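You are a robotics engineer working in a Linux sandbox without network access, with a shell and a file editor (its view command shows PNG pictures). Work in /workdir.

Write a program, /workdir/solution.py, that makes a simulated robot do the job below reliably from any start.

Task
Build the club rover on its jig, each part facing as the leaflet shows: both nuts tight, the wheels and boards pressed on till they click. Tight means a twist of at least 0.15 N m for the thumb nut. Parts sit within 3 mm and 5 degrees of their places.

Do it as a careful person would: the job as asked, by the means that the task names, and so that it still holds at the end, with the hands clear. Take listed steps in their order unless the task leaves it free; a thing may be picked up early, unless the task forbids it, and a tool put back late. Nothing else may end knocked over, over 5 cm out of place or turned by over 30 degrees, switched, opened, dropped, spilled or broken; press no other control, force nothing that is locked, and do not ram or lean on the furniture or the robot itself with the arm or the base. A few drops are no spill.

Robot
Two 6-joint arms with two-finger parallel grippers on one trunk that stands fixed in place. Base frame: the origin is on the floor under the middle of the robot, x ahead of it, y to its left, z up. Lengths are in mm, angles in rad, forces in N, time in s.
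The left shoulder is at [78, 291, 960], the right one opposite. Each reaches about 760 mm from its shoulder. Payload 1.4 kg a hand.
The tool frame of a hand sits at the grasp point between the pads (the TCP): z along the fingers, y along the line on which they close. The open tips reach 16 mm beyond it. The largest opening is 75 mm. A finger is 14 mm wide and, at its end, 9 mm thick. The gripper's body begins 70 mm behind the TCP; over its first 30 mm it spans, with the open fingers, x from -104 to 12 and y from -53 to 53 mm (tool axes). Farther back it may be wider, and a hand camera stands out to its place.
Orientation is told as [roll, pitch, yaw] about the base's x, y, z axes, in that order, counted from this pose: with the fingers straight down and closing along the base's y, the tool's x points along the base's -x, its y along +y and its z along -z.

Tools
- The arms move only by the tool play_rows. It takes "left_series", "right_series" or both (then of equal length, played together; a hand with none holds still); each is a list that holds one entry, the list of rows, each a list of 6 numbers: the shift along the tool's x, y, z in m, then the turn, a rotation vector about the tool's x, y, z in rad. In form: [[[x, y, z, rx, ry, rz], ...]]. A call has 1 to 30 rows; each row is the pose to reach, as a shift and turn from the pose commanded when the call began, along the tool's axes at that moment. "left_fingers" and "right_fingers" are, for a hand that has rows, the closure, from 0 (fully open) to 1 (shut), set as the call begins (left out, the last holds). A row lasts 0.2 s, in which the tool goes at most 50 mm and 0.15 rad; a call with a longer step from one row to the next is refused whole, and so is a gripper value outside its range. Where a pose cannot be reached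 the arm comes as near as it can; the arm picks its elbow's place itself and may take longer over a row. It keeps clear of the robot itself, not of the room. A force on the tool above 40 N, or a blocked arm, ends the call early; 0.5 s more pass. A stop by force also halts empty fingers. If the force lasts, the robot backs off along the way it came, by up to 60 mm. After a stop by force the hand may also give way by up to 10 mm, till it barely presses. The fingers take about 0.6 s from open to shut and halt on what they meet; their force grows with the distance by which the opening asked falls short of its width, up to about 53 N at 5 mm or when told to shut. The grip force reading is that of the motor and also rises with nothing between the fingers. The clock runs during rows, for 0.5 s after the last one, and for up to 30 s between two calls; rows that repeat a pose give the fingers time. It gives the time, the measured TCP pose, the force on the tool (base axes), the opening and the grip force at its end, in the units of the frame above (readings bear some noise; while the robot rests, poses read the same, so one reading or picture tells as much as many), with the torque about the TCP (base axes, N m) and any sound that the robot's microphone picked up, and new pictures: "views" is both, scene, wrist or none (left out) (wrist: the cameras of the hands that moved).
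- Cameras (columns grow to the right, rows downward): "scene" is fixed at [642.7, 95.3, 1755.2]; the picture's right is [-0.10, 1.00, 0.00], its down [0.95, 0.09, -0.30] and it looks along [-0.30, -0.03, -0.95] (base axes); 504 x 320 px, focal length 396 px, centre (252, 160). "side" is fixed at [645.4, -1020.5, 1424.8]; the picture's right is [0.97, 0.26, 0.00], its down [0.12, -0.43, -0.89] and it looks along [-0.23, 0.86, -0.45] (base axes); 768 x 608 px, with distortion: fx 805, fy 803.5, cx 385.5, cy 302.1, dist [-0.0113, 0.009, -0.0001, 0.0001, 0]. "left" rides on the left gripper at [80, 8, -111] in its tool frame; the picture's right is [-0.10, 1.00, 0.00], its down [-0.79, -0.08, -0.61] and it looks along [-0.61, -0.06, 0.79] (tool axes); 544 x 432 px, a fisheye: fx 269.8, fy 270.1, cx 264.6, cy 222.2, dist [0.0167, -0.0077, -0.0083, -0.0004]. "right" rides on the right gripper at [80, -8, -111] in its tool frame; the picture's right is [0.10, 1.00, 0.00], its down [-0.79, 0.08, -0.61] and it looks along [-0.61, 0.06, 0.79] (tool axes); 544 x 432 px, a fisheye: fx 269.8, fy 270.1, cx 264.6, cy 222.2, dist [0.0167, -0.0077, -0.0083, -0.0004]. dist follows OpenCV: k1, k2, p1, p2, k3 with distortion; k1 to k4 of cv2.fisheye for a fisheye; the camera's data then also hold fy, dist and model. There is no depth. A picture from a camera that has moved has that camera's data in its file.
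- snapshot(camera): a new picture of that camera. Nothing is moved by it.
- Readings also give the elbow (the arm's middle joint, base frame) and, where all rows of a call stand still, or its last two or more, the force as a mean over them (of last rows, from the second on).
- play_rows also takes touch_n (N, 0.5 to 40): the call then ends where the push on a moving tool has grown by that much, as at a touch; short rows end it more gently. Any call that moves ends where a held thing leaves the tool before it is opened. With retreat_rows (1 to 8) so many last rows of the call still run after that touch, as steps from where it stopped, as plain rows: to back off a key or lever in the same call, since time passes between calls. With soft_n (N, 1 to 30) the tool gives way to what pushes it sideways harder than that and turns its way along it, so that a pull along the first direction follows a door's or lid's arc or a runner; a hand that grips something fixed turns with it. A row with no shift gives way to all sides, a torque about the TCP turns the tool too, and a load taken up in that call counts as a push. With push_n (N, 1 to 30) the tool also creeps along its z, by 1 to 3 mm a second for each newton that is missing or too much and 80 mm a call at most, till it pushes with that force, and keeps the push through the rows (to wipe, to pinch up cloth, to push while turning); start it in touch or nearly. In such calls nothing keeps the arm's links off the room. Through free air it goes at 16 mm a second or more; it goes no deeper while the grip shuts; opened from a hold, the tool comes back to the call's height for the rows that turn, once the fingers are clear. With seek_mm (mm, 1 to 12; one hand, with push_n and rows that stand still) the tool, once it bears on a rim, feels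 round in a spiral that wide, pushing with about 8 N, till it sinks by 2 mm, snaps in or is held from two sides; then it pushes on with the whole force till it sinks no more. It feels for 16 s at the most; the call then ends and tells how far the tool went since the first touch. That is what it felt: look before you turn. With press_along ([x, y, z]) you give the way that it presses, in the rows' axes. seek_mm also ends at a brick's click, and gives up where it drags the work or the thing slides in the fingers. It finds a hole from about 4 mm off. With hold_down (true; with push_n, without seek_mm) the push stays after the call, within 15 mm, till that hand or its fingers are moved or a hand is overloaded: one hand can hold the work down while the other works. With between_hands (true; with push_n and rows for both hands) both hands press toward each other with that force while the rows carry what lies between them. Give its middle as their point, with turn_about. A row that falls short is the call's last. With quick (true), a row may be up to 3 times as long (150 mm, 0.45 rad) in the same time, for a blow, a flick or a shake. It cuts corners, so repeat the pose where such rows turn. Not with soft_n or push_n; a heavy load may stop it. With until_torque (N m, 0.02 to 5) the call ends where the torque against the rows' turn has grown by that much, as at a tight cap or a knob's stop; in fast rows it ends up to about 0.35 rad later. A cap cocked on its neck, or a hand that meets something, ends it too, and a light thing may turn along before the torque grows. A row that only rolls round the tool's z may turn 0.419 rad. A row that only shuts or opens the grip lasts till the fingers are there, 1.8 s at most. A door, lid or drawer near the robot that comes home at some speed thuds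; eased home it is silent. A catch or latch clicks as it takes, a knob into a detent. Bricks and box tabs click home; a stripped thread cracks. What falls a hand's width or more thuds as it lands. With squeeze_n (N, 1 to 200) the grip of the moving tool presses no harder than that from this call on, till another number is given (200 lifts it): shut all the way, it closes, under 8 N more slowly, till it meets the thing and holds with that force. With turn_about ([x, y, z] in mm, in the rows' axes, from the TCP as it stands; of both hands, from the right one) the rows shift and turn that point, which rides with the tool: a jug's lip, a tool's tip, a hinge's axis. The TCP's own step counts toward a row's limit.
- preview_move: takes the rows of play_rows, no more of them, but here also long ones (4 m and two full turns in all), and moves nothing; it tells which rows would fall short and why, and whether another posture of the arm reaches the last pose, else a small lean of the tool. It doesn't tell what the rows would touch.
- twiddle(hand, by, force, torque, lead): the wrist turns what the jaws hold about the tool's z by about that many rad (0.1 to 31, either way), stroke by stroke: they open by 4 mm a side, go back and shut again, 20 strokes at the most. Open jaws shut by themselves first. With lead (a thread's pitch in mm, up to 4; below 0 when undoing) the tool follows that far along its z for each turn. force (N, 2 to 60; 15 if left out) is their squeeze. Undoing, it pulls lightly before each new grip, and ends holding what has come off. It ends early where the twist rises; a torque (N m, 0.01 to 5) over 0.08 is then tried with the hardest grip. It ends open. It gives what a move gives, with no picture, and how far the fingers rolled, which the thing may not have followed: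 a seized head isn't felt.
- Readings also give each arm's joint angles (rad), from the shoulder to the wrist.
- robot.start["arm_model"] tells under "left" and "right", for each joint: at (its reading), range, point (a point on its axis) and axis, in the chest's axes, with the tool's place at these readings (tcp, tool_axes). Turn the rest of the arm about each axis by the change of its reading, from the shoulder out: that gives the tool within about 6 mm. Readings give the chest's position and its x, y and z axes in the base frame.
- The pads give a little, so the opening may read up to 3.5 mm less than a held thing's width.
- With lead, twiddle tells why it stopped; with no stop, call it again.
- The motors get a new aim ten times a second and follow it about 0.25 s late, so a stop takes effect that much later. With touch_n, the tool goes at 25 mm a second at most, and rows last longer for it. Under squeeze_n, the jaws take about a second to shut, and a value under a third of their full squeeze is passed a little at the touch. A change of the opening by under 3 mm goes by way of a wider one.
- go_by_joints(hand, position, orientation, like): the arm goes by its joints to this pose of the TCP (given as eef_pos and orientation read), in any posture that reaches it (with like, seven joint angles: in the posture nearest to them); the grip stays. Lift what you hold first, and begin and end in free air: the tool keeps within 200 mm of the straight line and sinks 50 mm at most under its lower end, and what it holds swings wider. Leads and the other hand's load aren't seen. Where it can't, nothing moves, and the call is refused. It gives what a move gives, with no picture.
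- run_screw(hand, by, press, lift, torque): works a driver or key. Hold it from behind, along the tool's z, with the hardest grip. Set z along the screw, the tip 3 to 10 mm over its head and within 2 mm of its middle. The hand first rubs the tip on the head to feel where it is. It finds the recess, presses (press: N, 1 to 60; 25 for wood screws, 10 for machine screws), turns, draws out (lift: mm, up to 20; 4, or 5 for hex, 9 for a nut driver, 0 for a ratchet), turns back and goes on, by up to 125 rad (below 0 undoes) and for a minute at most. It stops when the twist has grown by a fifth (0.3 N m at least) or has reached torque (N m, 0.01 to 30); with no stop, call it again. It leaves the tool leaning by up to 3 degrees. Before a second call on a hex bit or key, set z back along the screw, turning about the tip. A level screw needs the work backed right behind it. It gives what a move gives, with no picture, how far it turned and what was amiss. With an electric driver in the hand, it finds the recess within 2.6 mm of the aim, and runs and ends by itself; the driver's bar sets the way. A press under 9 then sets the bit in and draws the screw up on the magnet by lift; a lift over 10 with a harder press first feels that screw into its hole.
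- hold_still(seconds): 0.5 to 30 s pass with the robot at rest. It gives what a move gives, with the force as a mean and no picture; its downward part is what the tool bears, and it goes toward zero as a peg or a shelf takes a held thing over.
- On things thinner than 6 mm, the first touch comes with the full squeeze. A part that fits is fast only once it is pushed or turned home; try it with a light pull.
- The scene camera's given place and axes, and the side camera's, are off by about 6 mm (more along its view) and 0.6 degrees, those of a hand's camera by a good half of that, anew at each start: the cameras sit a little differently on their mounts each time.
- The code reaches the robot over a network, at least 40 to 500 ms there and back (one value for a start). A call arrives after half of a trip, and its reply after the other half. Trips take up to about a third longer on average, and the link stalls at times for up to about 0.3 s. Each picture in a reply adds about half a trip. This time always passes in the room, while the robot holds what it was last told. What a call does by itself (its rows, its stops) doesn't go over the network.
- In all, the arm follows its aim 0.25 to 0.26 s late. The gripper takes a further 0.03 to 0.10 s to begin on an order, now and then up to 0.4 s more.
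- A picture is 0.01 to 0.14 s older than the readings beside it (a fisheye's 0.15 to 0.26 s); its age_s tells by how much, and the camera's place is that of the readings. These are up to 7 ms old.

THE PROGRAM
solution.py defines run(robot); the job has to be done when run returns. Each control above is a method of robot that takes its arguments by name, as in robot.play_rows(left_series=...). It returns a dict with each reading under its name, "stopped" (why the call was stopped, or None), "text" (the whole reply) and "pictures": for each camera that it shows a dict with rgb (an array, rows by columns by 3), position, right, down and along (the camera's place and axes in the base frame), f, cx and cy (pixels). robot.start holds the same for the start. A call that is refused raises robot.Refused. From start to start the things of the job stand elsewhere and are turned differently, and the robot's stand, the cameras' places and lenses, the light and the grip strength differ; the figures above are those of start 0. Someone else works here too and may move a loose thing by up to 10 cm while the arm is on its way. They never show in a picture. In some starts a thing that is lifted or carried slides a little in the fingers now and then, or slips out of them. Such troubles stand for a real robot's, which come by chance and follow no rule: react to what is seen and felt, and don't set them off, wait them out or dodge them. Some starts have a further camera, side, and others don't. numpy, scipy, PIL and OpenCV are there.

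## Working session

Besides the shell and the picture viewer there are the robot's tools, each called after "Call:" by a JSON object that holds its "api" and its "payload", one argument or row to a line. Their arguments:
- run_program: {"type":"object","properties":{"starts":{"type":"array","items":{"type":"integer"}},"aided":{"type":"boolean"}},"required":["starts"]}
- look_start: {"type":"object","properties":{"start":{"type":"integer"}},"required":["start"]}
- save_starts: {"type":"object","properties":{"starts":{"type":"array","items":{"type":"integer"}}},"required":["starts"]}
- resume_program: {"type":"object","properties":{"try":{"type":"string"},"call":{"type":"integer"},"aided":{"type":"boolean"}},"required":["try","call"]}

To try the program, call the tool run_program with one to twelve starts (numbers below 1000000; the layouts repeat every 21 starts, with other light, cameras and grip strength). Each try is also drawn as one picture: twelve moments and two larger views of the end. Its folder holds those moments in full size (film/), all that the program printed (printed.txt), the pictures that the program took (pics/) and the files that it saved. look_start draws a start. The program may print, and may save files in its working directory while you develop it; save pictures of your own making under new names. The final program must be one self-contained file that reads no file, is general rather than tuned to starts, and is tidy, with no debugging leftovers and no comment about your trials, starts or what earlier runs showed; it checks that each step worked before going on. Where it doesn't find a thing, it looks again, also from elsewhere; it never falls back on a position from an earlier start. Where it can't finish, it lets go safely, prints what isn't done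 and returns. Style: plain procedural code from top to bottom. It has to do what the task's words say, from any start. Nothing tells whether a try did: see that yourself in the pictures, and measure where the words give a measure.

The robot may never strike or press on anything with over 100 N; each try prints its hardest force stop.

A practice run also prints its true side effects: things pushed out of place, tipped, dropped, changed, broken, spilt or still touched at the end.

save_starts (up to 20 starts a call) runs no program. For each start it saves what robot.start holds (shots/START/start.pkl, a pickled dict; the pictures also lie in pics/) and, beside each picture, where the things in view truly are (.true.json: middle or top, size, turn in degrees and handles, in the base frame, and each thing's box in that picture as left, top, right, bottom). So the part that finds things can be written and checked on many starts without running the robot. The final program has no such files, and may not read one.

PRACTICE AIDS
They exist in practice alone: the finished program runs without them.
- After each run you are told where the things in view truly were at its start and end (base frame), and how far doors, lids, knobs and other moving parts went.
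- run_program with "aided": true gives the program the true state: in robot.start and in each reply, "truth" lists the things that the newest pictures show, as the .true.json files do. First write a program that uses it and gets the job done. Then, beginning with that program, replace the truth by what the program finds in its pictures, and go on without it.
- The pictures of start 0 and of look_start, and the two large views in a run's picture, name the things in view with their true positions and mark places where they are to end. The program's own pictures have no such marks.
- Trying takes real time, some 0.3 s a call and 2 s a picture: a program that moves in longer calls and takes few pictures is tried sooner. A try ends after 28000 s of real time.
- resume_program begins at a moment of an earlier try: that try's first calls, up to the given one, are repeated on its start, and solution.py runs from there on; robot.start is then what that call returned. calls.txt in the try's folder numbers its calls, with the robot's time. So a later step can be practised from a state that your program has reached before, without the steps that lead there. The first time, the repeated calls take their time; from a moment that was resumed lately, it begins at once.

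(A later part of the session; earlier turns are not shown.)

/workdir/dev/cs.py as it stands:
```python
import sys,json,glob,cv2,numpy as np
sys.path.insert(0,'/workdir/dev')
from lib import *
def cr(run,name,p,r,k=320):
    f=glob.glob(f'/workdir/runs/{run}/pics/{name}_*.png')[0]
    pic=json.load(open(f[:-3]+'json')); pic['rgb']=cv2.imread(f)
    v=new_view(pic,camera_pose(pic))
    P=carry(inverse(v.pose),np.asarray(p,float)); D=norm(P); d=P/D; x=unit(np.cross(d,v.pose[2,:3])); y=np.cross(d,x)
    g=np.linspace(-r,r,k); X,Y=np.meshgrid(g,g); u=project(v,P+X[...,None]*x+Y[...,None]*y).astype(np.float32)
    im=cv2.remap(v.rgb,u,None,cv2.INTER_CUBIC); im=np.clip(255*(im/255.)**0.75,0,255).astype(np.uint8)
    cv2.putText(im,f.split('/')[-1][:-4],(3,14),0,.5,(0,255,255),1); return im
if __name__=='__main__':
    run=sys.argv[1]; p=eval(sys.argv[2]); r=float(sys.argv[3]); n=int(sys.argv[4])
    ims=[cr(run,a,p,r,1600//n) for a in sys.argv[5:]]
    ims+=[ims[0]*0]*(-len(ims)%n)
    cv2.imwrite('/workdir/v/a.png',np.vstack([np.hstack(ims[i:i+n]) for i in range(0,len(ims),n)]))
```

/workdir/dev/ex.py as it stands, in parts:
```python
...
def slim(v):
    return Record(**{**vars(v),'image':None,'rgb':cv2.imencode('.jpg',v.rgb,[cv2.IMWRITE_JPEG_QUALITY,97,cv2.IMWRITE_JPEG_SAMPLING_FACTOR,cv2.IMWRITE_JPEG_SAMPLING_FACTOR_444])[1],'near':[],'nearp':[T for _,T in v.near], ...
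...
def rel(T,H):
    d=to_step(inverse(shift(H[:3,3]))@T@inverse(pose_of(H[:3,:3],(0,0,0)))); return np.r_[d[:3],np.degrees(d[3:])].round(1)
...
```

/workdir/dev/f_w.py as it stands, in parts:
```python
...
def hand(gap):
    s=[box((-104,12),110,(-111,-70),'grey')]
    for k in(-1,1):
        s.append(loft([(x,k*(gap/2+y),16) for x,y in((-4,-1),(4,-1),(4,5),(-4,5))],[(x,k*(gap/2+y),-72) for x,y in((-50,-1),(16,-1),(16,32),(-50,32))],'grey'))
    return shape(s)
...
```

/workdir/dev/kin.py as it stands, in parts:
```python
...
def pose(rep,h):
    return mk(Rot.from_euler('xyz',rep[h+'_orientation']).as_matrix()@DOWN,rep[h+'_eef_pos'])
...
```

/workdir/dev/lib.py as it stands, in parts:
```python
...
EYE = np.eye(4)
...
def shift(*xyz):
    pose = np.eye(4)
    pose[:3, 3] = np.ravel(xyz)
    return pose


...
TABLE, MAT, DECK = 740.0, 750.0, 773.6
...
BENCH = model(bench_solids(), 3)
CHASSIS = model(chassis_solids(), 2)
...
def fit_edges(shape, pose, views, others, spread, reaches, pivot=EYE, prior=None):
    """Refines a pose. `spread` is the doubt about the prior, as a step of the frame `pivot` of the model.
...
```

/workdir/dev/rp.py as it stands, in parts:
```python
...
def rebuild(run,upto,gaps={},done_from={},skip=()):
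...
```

Call:
{"api": "run_program", "payload": {
  "starts": [462,465,466,477,495,499]
}}

```text
start 462: the program ran to its end; ended at 1386 s after 604 calls; force stops 0; side effects: none; picture: runs/068_start462/film.png
truly, at the start (base frame, mm): battery holder middle [312.0, 62.0, 760.0], turned 10.0 degrees; gear motor middle [293.0, 203.0, 761.0], turned 131.0 degrees; gear motor middle [514.0, -18.0, 761.0], turned 139.0 degrees; motor clamp middle [216.0, 273.0, 762.0], turned -45.0 degrees; thumb nut middle [383.0, 204.0, 757.0], turned 180.0 degrees; thumb nut middle [276.0, 371.0, 757.0], turned -17.0 degrees; drive wheel middle [389.0, 304.0, 778.0], turned -135.0 degrees; drive wheel middle [615.0, 78.0, 778.0], turned 45.0 degrees; controller board middle [506.0, -144.0, 756.0], turned -137.0 degrees; line sensor middle [405.0, -59.0, 750.0], turned 138.0 degrees; sonar module middle [641.0, -141.0, 758.0], turned 148.0 degrees; rover chassis middle [456.0, 145.0, 787.0], turned -45.0 degrees; green work board middle [450.0, 139.0, 757.0], turned -45.0 degrees; red banana plug middle [255.0, 481.0, 746.0], turned 139.0 degrees; rover leaflet middle [629.0, 374.0, 873.0], turned -52.0 degrees; red banana plug middle [226.0, 509.0, 746.0], turned 162.0 degrees
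truly, at the end (base frame, mm): battery holder middle [490.0, 180.0, 784.0], turned -44.0 degrees; gear motor middle [451.0, 216.0, 785.0], turned 135.0 degrees; gear motor middle [527.0, 141.0, 785.0], turned 137.0 degrees; motor clamp middle [496.0, 186.0, 800.0], turned -45.0 degrees; thumb nut middle [515.0, 167.0, 811.0], turned -2.0 degrees; thumb nut middle [476.0, 205.0, 811.0], turned 3.0 degrees; drive wheel middle [453.0, 242.0, 785.0], turned 48.0 degrees; drive wheel middle [553.0, 144.0, 785.0], turned -137.0 degrees; controller board middle [442.0, 132.0, 789.0], turned -45.0 degrees; line sensor middle [393.0, 82.0, 779.0], turned -45.0 degrees; sonar module middle [412.0, 102.0, 792.0], turned -44.0 degrees; red banana plug middle [226.0, 509.0, 746.0], turned 162.0 degrees; yellow banana plug middle [209.0, 526.0, 746.0], turned -50.0 degrees; red banana plug middle [255.0, 481.0, 746.0], turned 139.0 degrees; yellow banana plug middle [181.0, 554.0, 746.0], turned 136.0 degrees; red patch lead middle [346.0, 601.0, 742.0]
truly, parts that move: brown mailer front wall turns from 90 (shut) to 0 (open) degrees: 0 at the start, 0 to 0 on the way, 0 at the end; brown mailer left front ear turns from 90 (shut) to 0 (open) degrees: -0 at the start, -0 to -0 on the way, -0 at the end; brown mailer right front ear turns from 90 (shut) to 0 (open) degrees: -0 at the start, -0 to -0 on the way, -0 at the end
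The rover is built.

start 465: the program ran to its end; ended at 1368 s after 602 calls; force stops 0; side effects: none; picture: runs/068_start465/film.png
truly, at the start (base frame, mm): battery holder middle [512.0, 205.0, 760.0], turned 107.0 degrees; gear motor middle [556.0, 132.0, 761.0], turned 41.0 degrees; gear motor middle [335.0, -90.0, 761.0], turned 48.0 degrees; motor clamp middle [626.0, 208.0, 762.0], turned -135.0 degrees; thumb nut middle [655.0, 296.0, 757.0], turned -50.0 degrees; thumb nut middle [744.0, 226.0, 757.0], turned -60.0 degrees; drive wheel middle [657.0, 36.0, 778.0], turned 135.0 degrees; drive wheel middle [431.0, -191.0, 778.0], turned -45.0 degrees; controller board middle [274.0, -35.0, 756.0], turned 120.0 degrees; line sensor middle [493.0, -227.0, 762.0], turned -141.0 degrees; sonar module middle [449.0, -333.0, 747.0], turned -117.0 degrees; rover chassis middle [499.0, -32.0, 787.0], turned -135.0 degrees; green work board middle [492.0, -25.0, 757.0], turned -135.0 degrees; knurled nut middle [264.0, -399.0, 757.0], turned 135.0 degrees; rover leaflet middle [715.0, -206.0, 873.0], turned -138.0 degrees
truly, at the end (base frame, mm): battery holder middle [532.0, -66.0, 784.0], turned 45.0 degrees; gear motor middle [568.0, -27.0, 785.0], turned 44.0 degrees; gear motor middle [494.0, -103.0, 785.0], turned 46.0 degrees; motor clamp middle [538.0, -71.0, 800.0], turned -133.0 degrees; thumb nut middle [519.0, -90.0, 811.0], turned -120.0 degrees; thumb nut middle [557.0, -52.0, 811.0], turned -126.0 degrees; drive wheel middle [594.0, -29.0, 785.0], turned 119.0 degrees; drive wheel middle [497.0, -129.0, 785.0], turned 133.0 degrees; controller board middle [484.0, -18.0, 789.0], turned -135.0 degrees; line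 sensor middle [434.0, 31.0, 779.0], turned -135.0 degrees; sonar module middle [453.0, 12.0, 792.0], turned -134.0 degrees; class computer middle [284.0, -552.0, 777.0], turned -45.0 degrees; knurled nut middle [264.0, -399.0, 757.0], turned 135.0 degrees; repair board middle [351.0, -570.0, 745.0], turned -45.0 degrees; fan middle [390.0, -694.0, 757.0], turned -33.0 degrees; air duct middle [476.0, -618.0, 757.0], turned -45.0 degrees
truly, parts that move: brown mailer front wall turns from 90 (shut) to 0 (open) degrees: 0 at the start, 0 to 0 on the way, 0 at the end
the left thumb nut is not where it was; trying again
the sonar is not between the fingers; trying again
The rover is built.

start 466: the program ran to its end; ended at 1239 s after 523 calls; force stops 0; side effects: none; picture: runs/068_start466/film.png
truly, at the start (base frame, mm): battery holder middle [513.0, 68.0, 760.0], turned -48.0 degrees; gear motor middle [486.0, 132.0, 761.0], turned 36.0 degrees; gear motor middle [264.0, -90.0, 761.0], turned 53.0 degrees; motor clamp middle [556.0, 208.0, 762.0], turned -135.0 degrees; thumb nut middle [448.0, 239.0, 747.0], turned 105.0 degrees; thumb nut middle [576.0, -70.0, 757.0], turned 77.0 degrees; drive wheel middle [587.0, 36.0, 778.0], turned 135.0 degrees; drive wheel middle [360.0, -191.0, 778.0], turned -45.0 degrees; controller board middle [538.0, -112.0, 762.0], turned 59.0 degrees; line sensor middle [194.0, -252.0, 762.0], turned -17.0 degrees; sonar module middle [287.0, 17.0, 758.0], turned -113.0 degrees; knurled nut middle [194.0, -399.0, 757.0], turned 135.0 degrees; class computer middle [213.0, -552.0, 777.0], turned -45.0 degrees; repair board middle [280.0, -570.0, 745.0], turned -45.0 degrees; air duct middle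 [406.0, -618.0, 757.0], turned -45.0 degrees; rover chassis middle [428.0, -32.0, 787.0], turned -135.0 degrees
truly, at the end (base frame, mm): battery holder middle [461.0, -66.0, 784.0], turned -135.0 degrees; gear motor middle [498.0, -27.0, 785.0], turned 44.0 degrees; gear motor middle [423.0, -102.0, 785.0], turned 46.0 degrees; motor clamp middle [467.0, -71.0, 800.0], turned 46.0 degrees; thumb nut middle [486.0, -52.0, 811.0], turned 74.0 degrees; thumb nut middle [448.0, -90.0, 811.0], turned 54.0 degrees; drive wheel middle [524.0, -30.0, 785.0], turned 118.0 degrees; drive wheel middle [425.0, -128.0, 785.0], turned 131.0 degrees; controller board middle [414.0, -17.0, 789.0], turned -135.0 degrees; line sensor middle [365.0, 32.0, 779.0], turned -136.0 degrees; sonar module middle [384.0, 13.0, 792.0], turned -135.0 degrees; class computer middle [213.0, -552.0, 777.0], turned -45.0 degrees; repair board middle [280.0, -570.0, 745.0], turned -45.0 degrees; knurled nut middle [194.0, -399.0, 757.0], turned 135.0 degrees; fan middle [319.0, -694.0, 757.0], turned -33.0 degrees; air duct middle [406.0, -618.0, 757.0], turned -45.0 degrees
the line sensor is not where it was; trying again
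The rover is built.

start 477: the program ran to its end; ended at 1691 s after 756 calls; force stops 0; side effects: none; picture: runs/068_start477/film.png
truly, at the start (base frame, mm): battery holder middle [320.0, 44.0, 759.0], turned -56.0 degrees; gear motor middle [363.0, 132.0, 761.0], turned 131.0 degrees; gear motor middle [585.0, -89.0, 761.0], turned 138.0 degrees; motor clamp middle [287.0, 202.0, 762.0], turned -45.0 degrees; thumb nut middle [501.0, 324.0, 749.0], turned 6.0 degrees; thumb nut middle [250.0, 319.0, 749.0], turned -90.0 degrees; drive wheel middle [459.0, 233.0, 778.0], turned -135.0 degrees; drive wheel middle [686.0, 7.0, 778.0], turned 45.0 degrees; controller board middle [527.0, -164.0, 756.0], turned 84.0 degrees; line sensor middle [455.0, -54.0, 762.0], turned -67.0 degrees; sonar module middle [601.0, -5.0, 758.0], turned -122.0 degrees; rover chassis middle [527.0, 74.0, 787.0], turned -45.0 degrees; green work board middle [520.0, 68.0, 757.0], turned -45.0 degrees; red banana plug middle [325.0, 410.0, 746.0], turned 139.0 degrees; red banana plug middle [297.0, 438.0, 746.0], turned 162.0 degrees; yellow banana plug middle [280.0, 455.0, 746.0], turned -50.0 degrees
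truly, at the end (base frame, mm): battery holder middle [559.0, 113.0, 786.0], turned 137.0 degrees; gear motor middle [519.0, 147.0, 785.0], turned 136.0 degrees; gear motor middle [598.0, 76.0, 789.0], turned -46.0 degrees; motor clamp middle [564.0, 119.0, 802.0], turned -41.0 degrees; thumb nut middle [584.0, 101.0, 814.0], turned -139.0 degrees; thumb nut middle [544.0, 137.0, 812.0], turned 161.0 degrees; drive wheel middle [520.0, 173.0, 784.0], turned 61.0 degrees; drive wheel middle [624.0, 80.0, 789.0], turned 44.0 degrees; controller board middle [513.0, 62.0, 791.0], turned -42.0 degrees; line sensor middle [467.0, 11.0, 781.0], turned -42.0 degrees; sonar module middle [485.0, 30.0, 795.0], turned -41.0 degrees; black banana plug middle [207.0, 529.0, 746.0], turned 136.0 degrees; black banana plug middle [235.0, 501.0, 746.0], turned 157.0 degrees; yellow banana plug middle [252.0, 484.0, 746.0], turned 136.0 degrees; yellow banana plug middle [280.0, 455.0, 746.0], turned -50.0 degrees; red banana plug middle [297.0, 438.0, 746.0], turned 162.0 degrees
truly, parts that move: brown mailer front wall turns from 90 (shut) to 0 (open) degrees: 0 at the start, 0 to 0 on the way, 0 at the end; brown mailer left front ear turns from 90 (shut) to 0 (open) degrees: -0 at the start, -0 to -0 on the way, -0 at the end
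the left motor is not where it was; trying again
The rover is built.

start 495: the program ran to its end; ended at 1406 s after 518 calls; force stops 0; side effects: none; picture: runs/068_start495/film.png
truly, at the start (base frame, mm): battery holder middle [517.0, 147.0, 760.0], turned 92.0 degrees; gear motor middle [451.0, 86.0, 761.0], turned 83.0 degrees; gear motor middle [451.0, -227.0, 761.0], turned 94.0 degrees; motor clamp middle [446.0, 190.0, 762.0], turned -90.0 degrees; thumb nut middle [349.0, 78.0, 748.0], turned -1.0 degrees; thumb nut middle [514.0, 66.0, 757.0], turned -159.0 degrees; drive wheel middle [590.0, 90.0, 778.0], turned 180.0 degrees; drive wheel middle [589.0, -230.0, 778.0], turned 0.0 degrees; controller board middle [658.0, -332.0, 762.0], turned 147.0 degrees; line sensor middle [377.0, -408.0, 762.0], turned 125.0 degrees; sonar module middle [403.0, -208.0, 758.0], turned 75.0 degrees; rover chassis middle [525.0, -70.0, 787.0], turned -90.0 degrees; green work board middle [516.0, -70.0, 757.0], turned -90.0 degrees; black banana plug middle [620.0, 438.0, 746.0], turned 112.0 degrees; yellow banana plug middle [620.0, 414.0, 746.0], turned 91.0 degrees; black banana plug middle [620.0, 478.0, 746.0], turned 91.0 degrees
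truly, at the end (base frame, mm): battery holder middle [573.0, -70.0, 784.0], turned 90.0 degrees; gear motor middle [572.0, -17.0, 785.0], turned 89.0 degrees; gear motor middle [571.0, -123.0, 785.0], turned 90.0 degrees; motor clamp middle [581.0, -71.0, 800.0], turned -89.0 degrees; thumb nut middle [581.0, -43.0, 811.0], turned 1.0 degrees; thumb nut middle [581.0, -97.0, 811.0], turned 161.0 degrees; drive wheel middle [592.0, -1.0, 785.0], turned 177.0 degrees; drive wheel middle [592.0, -140.0, 785.0], turned 169.0 degrees; controller board middle [505.0, -70.0, 789.0], turned -89.0 degrees; line sensor middle [435.0, -69.0, 779.0], turned -90.0 degrees; sonar module middle [463.0, -69.0, 792.0], turned -90.0 degrees
truly, parts that move: brown mailer front wall turns from 90 (shut) to 0 (open) degrees: 0 at the start, 0 to 0 on the way, 0 at the end; brown mailer left front ear turns from 90 (shut) to 0 (open) degrees: -0 at the start, -0 to -0 on the way, -0 at the end; brown mailer right front ear turns from 90 (shut) to 0 (open) degrees: -0 at the start, -0 to -0 on the way, -0 at the end
the right arm was stopped: stopped in row 21 (right hand): the held thing left the tool; the commanded pose is now the measured one; trying again
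The rover is built.

start 499: the program ran to its end; ended at 1383 s after 525 calls; force stops 0; side effects: none; picture: runs/068_start499/film.png
truly, at the start (base frame, mm): battery holder middle [667.0, -81.0, 760.0], turned 1.0 degrees; gear motor middle [451.0, 36.0, 761.0], turned 82.0 degrees; gear motor middle [450.0, -277.0, 761.0], turned 97.0 degrees; motor clamp middle [446.0, 140.0, 762.0], turned -90.0 degrees; thumb nut middle [480.0, 252.0, 749.0], turned -9.0 degrees; thumb nut middle [388.0, 200.0, 757.0], turned 164.0 degrees; drive wheel middle [590.0, 40.0, 778.0], turned 180.0 degrees; drive wheel middle [589.0, -280.0, 778.0], turned 0.0 degrees; controller board middle [498.0, -480.0, 756.0], turned 117.0 degrees; line sensor middle [387.0, -468.0, 762.0], turned -163.0 degrees; sonar module middle [385.0, -273.0, 758.0], turned 119.0 degrees; rover chassis middle [525.0, -120.0, 787.0], turned -90.0 degrees; green work board middle [516.0, -120.0, 757.0], turned -90.0 degrees; black banana plug middle [620.0, 388.0, 746.0], turned 112.0 degrees; black banana plug middle [620.0, 428.0, 746.0], turned 91.0 degrees; yellow banana plug middle [620.0, 364.0, 746.0], turned 91.0 degrees
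truly, at the end (base frame, mm): battery holder middle [572.0, -120.0, 784.0], turned 90.0 degrees; gear motor middle [571.0, -67.0, 785.0], turned 90.0 degrees; gear motor middle [571.0, -173.0, 785.0], turned 91.0 degrees; motor clamp middle [581.0, -119.0, 800.0], turned -88.0 degrees; thumb nut middle [581.0, -93.0, 811.0], turned -116.0 degrees; thumb nut middle [581.0, -147.0, 811.0], turned 93.0 degrees; drive wheel middle [591.0, -50.0, 785.0], turned 179.0 degrees; drive wheel middle [592.0, -190.0, 785.0], turned 3.0 degrees; controller board middle [505.0, -120.0, 789.0], turned -89.0 degrees; line sensor middle [435.0, -120.0, 779.0], turned -90.0 degrees; sonar module middle [463.0, -120.0, 792.0], turned -89.0 degrees
The rover is built.
```

```bash
cd /workdir; cmp solution.py runs/068_start477/solution.py && echo same; export OMP_NUM_THREADS=1; ls runs/068_start477/pics | grep png | sort -n | sed 's/.png//; s/_left/l/; s/_right/r/' | tr '\n' ' '; echo; grep snapshot runs/068_start477/calls.txt | awk '{printf "%s@%d ",$1,$2}'
```

```text
same
000l 000r 000_scene 000_side 008l 010l 013l 015l 018l 020l 023l 025r 028r 031r 033r 036r 038r 041r 044l 047l 050l 052l 055l 064l 076l 079l 084l 088r 092l 094l 097l 099r 102r 105l 108l 110l 118l 128l 132r 140r 142l 152r 153l 155l 163l 166r 177l 178r 190l 191r 195r 198l 201l 203l 211l 219l 224l 227l 317l 319r 322l 327l 330l 337l 340r 343l 350l 352r 358l 359r 364l 365r 368l 468l 471l 480l 482r 492l 493r 495r 502r 504l 515r 516l 518r 519l 531r 532l 534r 535l 537l 547r 548l 550r 551l 562r 563l 565r 566r 567l 582r 583l 586l 588l 590l 598l 600l 607l 610l 613r 619r 621l 632r 633l 635r 636l 649r 650l 652l 668r 669l 671r 673r 675r 684r 692r 694r 697l 705l 707r 717l 718r 721r 731r 733l 740r 741l 743r 753r 756l 758l 767l 770l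 772r 780l 781r 783l 784r 792l 793r 798l 799r 802r 813r 
6@15 8@19 10@22 12@26 14@32 16@35 18@38 20@43 22@46 24@51 26@54 28@59 30@62 32@65 34@98 36@104 38@126 40@129 42@134 49@149 60@169 62@174 66@181 69@190 72@204 74@211 76@214 78@220 80@225 83@237 85@240 87@246 94@258 103@274 106@286 113@297 115@303 124@319 125@320 127@328 134@345 136@350 147@368 148@369 159@384 160@385 163@395 166@408 168@415 170@422 178@436 185@446 190@453 192@463 275@690 277@696 280@711 285@719 287@730 294@741 297@750 300@764 306@775 308@781 314@789 315@790 320@797 321@798 324@810 418@1095 421@1102 430@1116 432@1122 441@1135 442@1136 444@1142 451@1156 453@1160 464@1176 465@1177 467@1180 468@1180 479@1195 480@1196 482@1199 483@1200 485@1203 495@1217 496@1218 498@1220 499@1221 510@1236 511@1237 513@1240 514@1241 515@1242 529@1263 530@1264 533@1273 535@1277 537@1284 545@1296 547@1305 554@1316 556@1319 559@1332 565@1343 567@1348 578@1363 579@1364 581@1368 582@1369 594@1387 595@1388 597@1395 613@1418 614@1419 616@1423 618@1427 620@1436 629@1455 636@1465 638@1470 641@1483 649@1496 651@1501 661@1516 662@1517 665@1529 674@1542 676@1547 683@1558 684@1559 686@1570 696@1589 699@1597 701@1600 710@1616 712@1621 714@1626 722@1638 723@1638 725@1641 726@1642 734@1653 735@1654 740@1662 741@1663 744@1670 755@1686 
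```

View /workdir/runs/068_start477/film.png

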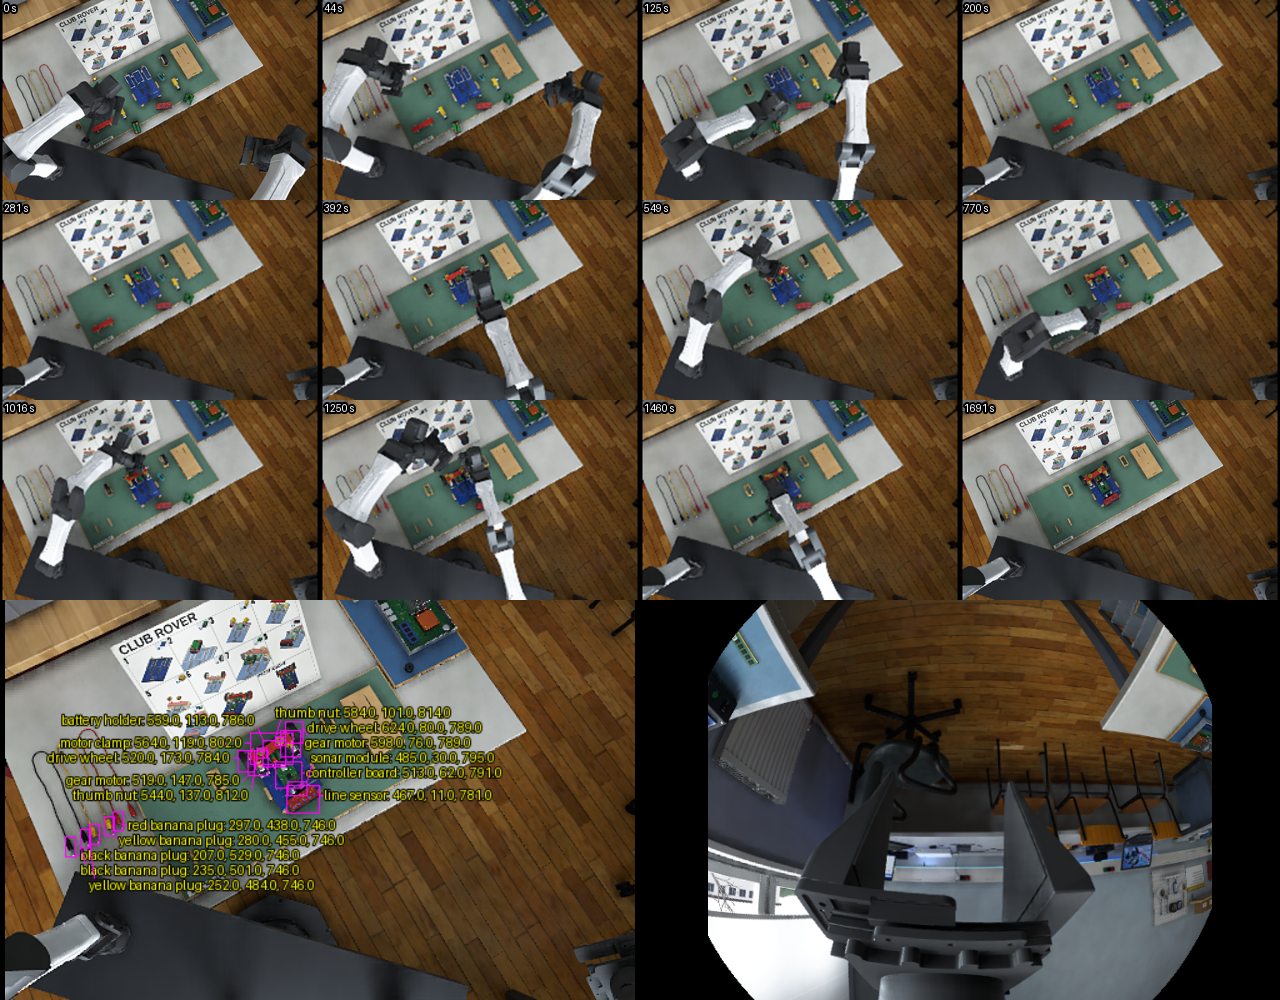

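```bash
cd /workdir/dev; export OMP_NUM_THREADS=1 OPENBLAS_NUM_THREADS=1; python3 cs.py 068_start477 "(590,70,780)" 70 6 493 504 515 516 518 519 531 532 535 537 547 548 551 562 563 566 567 582 583 586 610 621 632 633 649 650 668 669 684 692 &
cat > t5.py <<'E'
from rp import *
job,V=rebuild('068_start477',820,{},{0:64,1:128,2:153,3:191,4:319,5:470,6:493,7:669,8:718,9:741,10:799},skip=(60,460))
pickle.dump((job,{i:slim(v) for i,v in V.items() if i>460}),open('r477.pkl','wb'))
print()
for i,v in V.items():
    if i<460 or not v.sure: continue
    oth=[(BENCH,EYE)]+[(p.kind.shape,p.home) for p,at in zip(job.parts,(0,0,0,0,0,0,493,669,718,741,799)) if i>=at]
    ch=fit_edges(CHASSIS,EYE,[v],oth,(3,3,2,.03,.03,.04),(10,6,3,2),shift(0,0,DECK))
    ch0=fit_edges(CHASSIS,EYE,[v],oth,(0.7,0.7,0.1,0.001,0.001,0.007),(4,2),shift(0,0,DECK))
    print(i,v.hand[0],v.call,rel(ch.pose@shift(0,0,DECK),shift(0,0,DECK)),round(ch.score,2),round(ch0.score,2),ch.count)
E
time python3 t5.py | sed 's/\[anew[^]]*\]\]//g'; wait
```

```text
mount True
mount True
leaflet [ -5. 185.] 0 3.2 0.36
         
468 l 418 [ 0.   0.1 -0.1 -0.1  0.   0.1] 0.67 0.67 534
471 l 421 [ 0.2 -0.3  0.  -0.1  0.2  0.3] 0.54 0.53 357
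480 l 430 [ 0.8 -0.5 -0.1 -0.1 -1.7  0.4] 0.29 0.29 364
482 r 432 [-0.  -0.1 -0.   0.   0.2  0.1] 0.6 0.6 814
492 l 441 [ 1.2 -0.3 -0.4 -0.1  0.1 -0.4] 0.39 0.38 457
493 r 442 [ 0.4  0.  -0.1 -0.1  0.1 -0.7] 0.6 0.6 784
495 r 444 [ 0.2 -0.5  1.2 -0.5  0.6 -0.4] 0.44 0.38 117
502 r 451 [ 1.  -0.7  0.4  0.5 -0.  -0.9] 0.47 0.44 205
504 l 453 [ 1.5 -0.8 -1.2  0.   0.2 -0.5] 0.51 0.51 634
515 r 464 [-2.9 -1.5  1.1  0.6 -0.1  0.3] 0.46 0.23 228
516 l 465 [ 0.9 -0.7 -1.3 -0.1  0.2  0.5] 0.52 0.51 653
518 r 467 [-0.2 -0.3 -0.1  0.5 -0.2  0.1] 0.49 0.48 250
519 l 468 [ 1.1 -0.7 -1.4 -0.1  0.2  0.4] 0.52 0.51 654
531 r 479 [-2.6 -1.5  1.2  0.5 -0.1  0.2] 0.43 0.22 282
532 l 480 [ 1.  -0.7 -1.2 -0.   0.2  0.5] 0.52 0.51 654
534 r 482 [ 0.  -0.2 -0.   0.3 -0.1  0.2] 0.52 0.53 243
535 l 483 [ 1.  -0.6 -1.2  0.1  0.2  0.6] 0.51 0.5 652
537 l 485 [ 0.5 -0.5 -0.9  0.1  0.3  0.5] 0.51 0.51 626
547 r 495 [-1.7 -1.2  0.6  0.5  0.   0.5] 0.43 0.29 279
548 l 496 [ 0.3 -0.3 -0.7  0.1  0.2  0.6] 0.53 0.52 612
550 r 498 [ 0.2 -0.1 -0.1  0.4 -0.2  0.2] 0.53 0.52 266
551 l 499 [ 0.3 -0.3 -0.7  0.3  0.1  0.7] 0.53 0.52 617
562 r 510 [-1.7 -0.6  0.4  0.5 -0.1  0.4] 0.49 0.46 270
563 l 511 [ 0.4 -0.3 -0.7  0.1  0.2  0.6] 0.52 0.52 605
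565 r 513 [ 0.3 -0.2  0.   0.5 -0.2  0.1] 0.5 0.49 272
566 r 514 [-0.3  0.  -0.1  0.5 -0.2  0.1] 0.5 0.49 274
567 l 515 [ 0.5 -0.2 -0.9 -0.   0.2  0.4] 0.52 0.52 610
582 r 529 [-1.   0.7 -0.6  0.2  0.1  0.5] 0.6 0.57 398
583 l 530 [ 0.4 -0.3 -0.9  0.1  0.2  0.6] 0.51 0.5 617
586 l 533 [ 0.1 -0.1 -0.4 -0.2  0.1  0.5] 0.67 0.66 398
588 l 535 [ 0.1  0.5 -0.3 -0.1  0.3  0.7] 0.57 0.56 50
590 l 537 [-0.1  0.1 -0.2 -0.3  0.2  0.5] 0.69 0.68 442
598 l 545 [ 0.   0.2 -0.1 -0.2 -0.5  0.1] 0.65 0.63 306
600 l 547 [ 2.9 -3.   3.7  1.2 -0.5  1.1] 0.06 0.04 549
607 l 554 [-0.7  1.6  1.7 -0.1 -1.9  1.3] 0.5 0.39 640
610 l 556 [-0.3  0.9  1.8  0.  -2.1  1.4] 0.55 0.44 619
613 r 559 [ 0.3  2.2 -0.9  0.8 -1.2  1.9] 0.62 0.57 288
619 r 565 [-0.4 -0.7  1.3  0.6 -1.8  1.7] 0.7 0.55 211
621 l 567 [ 0.6 -0.2  0.  -0.1 -2.   1.2] 0.51 0.47 637
632 r 578 [-0.1 -0.1 -0.2  2.2 -1.1  1.3] 0.73 0.58 266
633 l 579 [-0.2  0.9  0.  -0.3 -2.   3. ] 0.49 0.44 635
635 r 581 [-0.4  0.   0.2  1.4 -1.2  2. ] 0.7 0.6 231
636 l 582 [-0.2  0.8 -0.  -0.3 -2.   3. ] 0.49 0.43 634
649 r 594 [ 0.1 -0.3 -0.1  1.2 -1.3  1.6] 0.72 0.62 241
650 l 595 [-0.6  1.1  0.5 -0.2 -1.9  3. ] 0.49 0.44 640
652 l 597 [-1.1  1.3  1.8  0.1 -2.1  2.9] 0.62 0.55 678
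668 r 613 [-0.6 -0.1  1.3  1.  -1.6  2.5] 0.73 0.56 368
669 l 614 [-0.9  1.   1.8  0.1 -2.   2.5] 0.66 0.6 689
671 r 616 [0. 0. 0. 0. 0. 0.] 0.0 0.0 0
673 r 618 [-2.4  3.   1.9  0.5 -2.4  2.6] 0.42 0.28 614
675 r 620 [ 1.1 -0.5 -0.4 -1.7 -1.2  2. ] 0.43 0.3 40
684 r 629 [-1.5 -0.3 -0.4  0.8 -0.4  2.4] 0.47 0.3 52
692 r 636 [-0.3  0.4  0.3  0.3 -1.4  2.3] 0.55 0.53 432
694 r 638 [-0.8  3.   1.9  0.3 -1.8  2.6] 0.47 0.38 684
697 l 641 [-0.6  0.5  0.3 -0.1 -2.   2.2] 0.65 0.58 418
705 l 649 [-1.3  1.8  1.  -0.3 -2.1  2.6] 0.28 0.21 651
707 r 651 [-1.3  1.8  2.6  0.4 -2.2  2.7] 0.41 0.31 754
717 l 661 [-0.9  1.4  1.4 -0.  -2.   2.6] 0.34 0.32 654
718 r 662 [-1.1  1.4  2.6  0.7 -2.2  2.7] 0.45 0.36 492
721 r 665 [ 1.1 -2.4  5.3  0.5 -2.5  1.4] 0.25 0.14 232
733 l 676 [-3.   2.2  3.2  1.  -1.5  4. ] 0.38 0.34 456
741 l 684 [-2.4  2.6  3.   1.3 -1.8  4.1] 0.5 0.41 334
743 r 686 [ 4.  -0.4  4.2  1.1 -0.3  0.1] 0.31 0.08 120
753 r 696 [ 4.2 -0.3 -1.4 -0.6  1.2  0.3] 0.04 0.02 233
756 l 699 [-2.5  2.3  2.6 -0.1 -1.6  2.2] 0.52 0.4 100
758 l 701 [-2.6  2.7  1.4 -1.4 -1.3  2.3] 0.41 0.37 82
767 l 710 [-2.2  2.9  1.3 -1.5 -1.3  2.1] 0.38 0.28 81
770 l 712 [-1.3  2.3  1.8 -0.3 -1.8  2.4] 0.48 0.29 300
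772 r 714 [-2.3  3.8  1.2 -0.1 -1.9  2.3] 0.3 0.17 290
780 l 722 [-1.8  1.   2.7  0.1 -2.2  1.6] 0.41 0.28 274
781 r 723 [-2.5  4.7  1.3  1.6 -1.6  2.2] 0.22 0.13 263
783 l 725 [-1.4  1.7  2.2  0.1 -2.3  2.3] 0.39 0.22 274
784 r 726 [-2.5  3.7  1.6  1.2 -2.1  2.7] 0.21 0.14 289
792 l 734 [-1.5  1.8  2.5  0.2 -2.7  2.1] 0.37 0.22 248
793 r 735 [-2.2  3.   1.3 -0.1 -1.9  2.2] 0.2 0.14 263
798 l 740 [-1.5  3.2  1.9  0.1 -1.6  3.4] 0.36 0.23 296
799 r 741 [-2.9  4.6  0.5  0.7 -2.3  2.3] 0.3 0.18 243
802 r 744 [-1.6  1.5  2.1  1.  -1.8  2.8] 0.36 0.24 225
813 r 755 [-0.9  1.9  2.1  1.1 -1.8  2.6] 0.45 0.28 220
real	0m47.029s
user	0m47.904s
sys	0m1.242s
```

View /workdir/v/a.png

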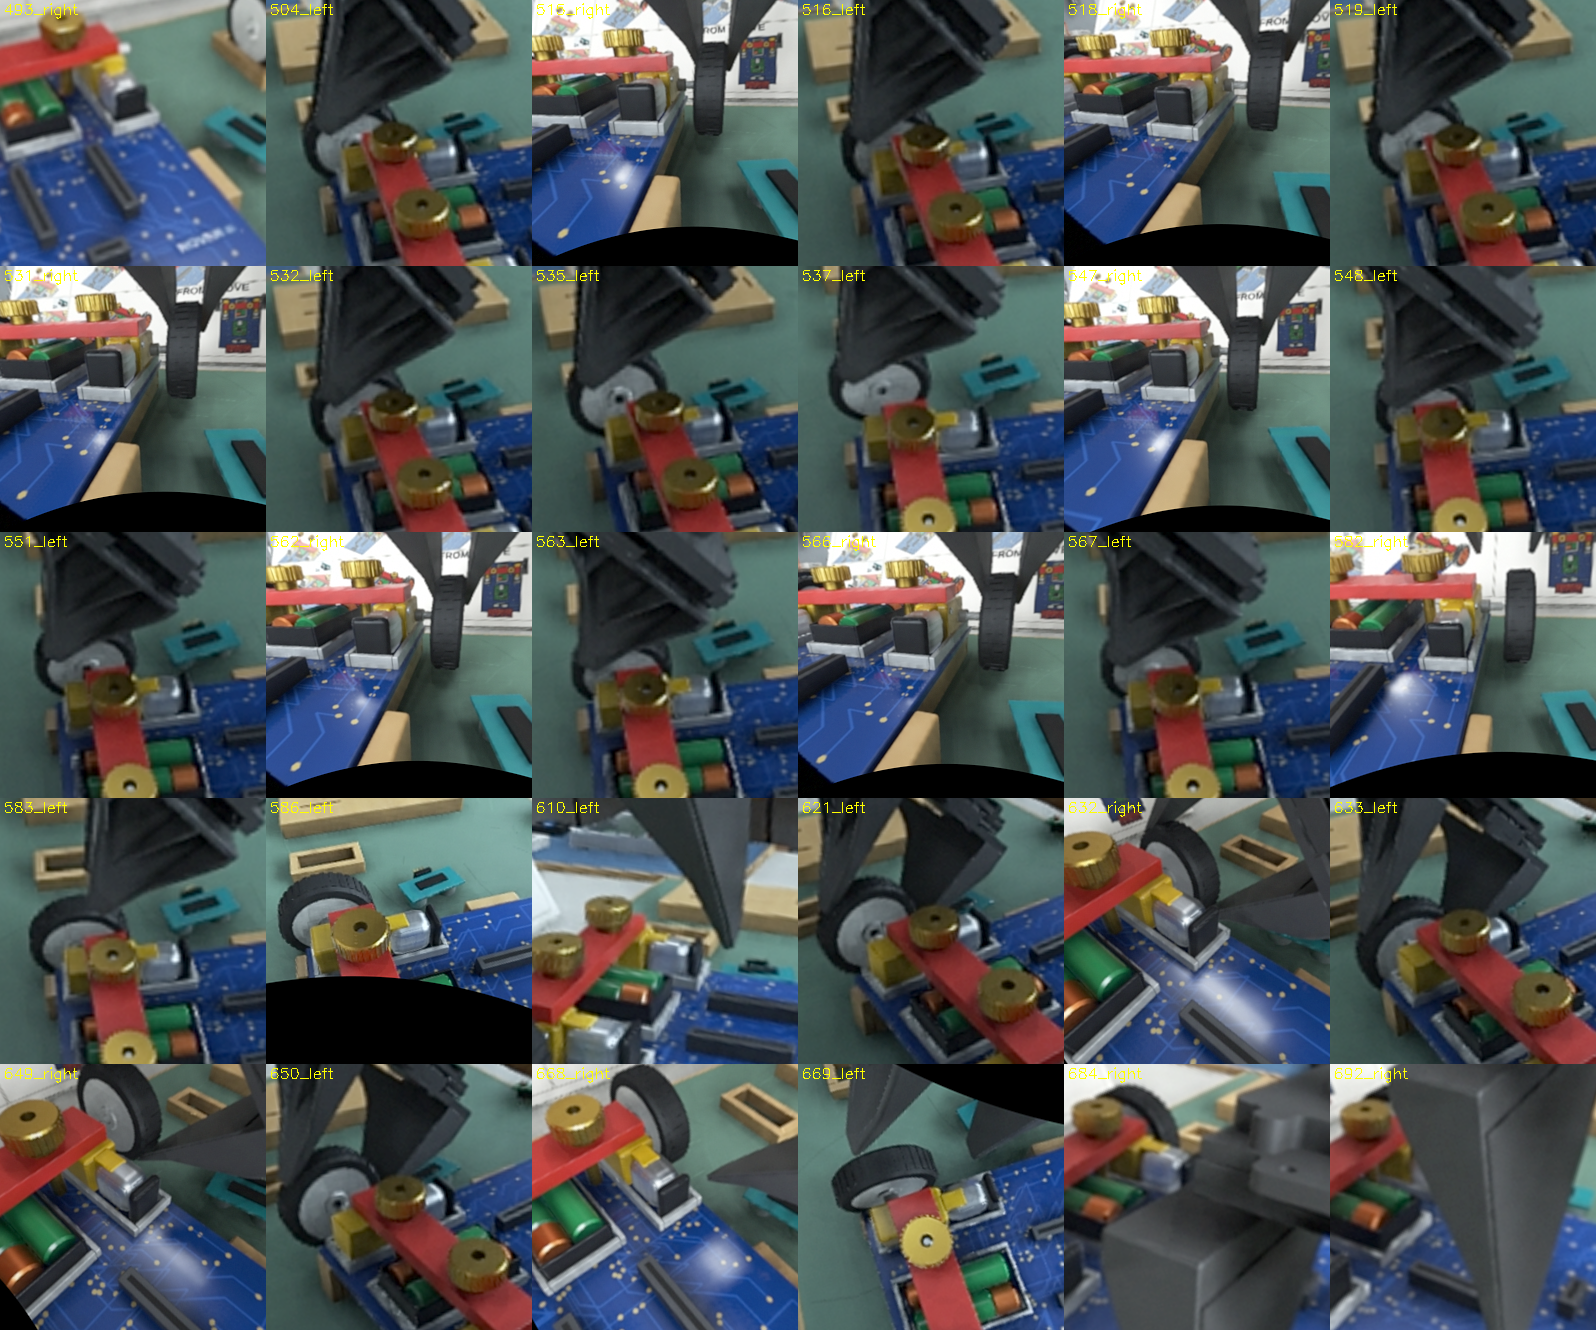

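```bash
cd /workdir; ls; wc -l solution.py dev/src/*.py; ls dev | head -80
```

```text
dev
pics
runs
shots
solution.py
start0
v
  2575 solution.py
   202 dev/src/a_geom.py
   108 dev/src/b_solid.py
    76 dev/src/c_models.py
   192 dev/src/c_parts.py
    72 dev/src/d_track.py
   194 dev/src/e_calib.py
    92 dev/src/g_clear.py
   298 dev/src/h_move.py
    86 dev/src/i_find.py
   319 dev/src/i_search.py
   292 dev/src/j_plan.py
   447 dev/src/k_handle.py
    90 dev/src/l_turn.py
   146 dev/src/m_main.py
  5189 total
V256.pkl
W.pkl
__pycache__
a.txt
b.txt
ba.pkl
ba.py
ba2.pkl
ba2.py
build.py
c2.py
cam.py
ch.pkl
crop.py
cs.py
dv.py
e1.py
e2.py
e3.py
e4.py
e5.py
e6.py
e_tmp.py
ed.py
ex.py
f_ch.py
f_g.py
f_g2.py
f_g3.py
f_k.py
f_m.py
f_p.py
f_w.py
f_w2.py
full.py
j_plan_push.bak
kin.py
l_turn_old.bak
leaf.pkl
lg.sh
lib.py
mfit.py
mkposes.py
mksol.py
mont.py
o1.py
o2.py
pl.py
r474.pkl
r477.pkl
rp.py
sm.py
src
src_066
st.py
st2.py
sub.py
t1.py
t10.py
t11.py
t12.py
t13.py
t14.py
t15.py
t16.py
t17.py
t18.py
t2.py
t20.py
t21.py
t22.py
t23.py
t24.py
t25.py
t26.py
t27.py
t28.py
t29.py
t3.py
t30.py
```

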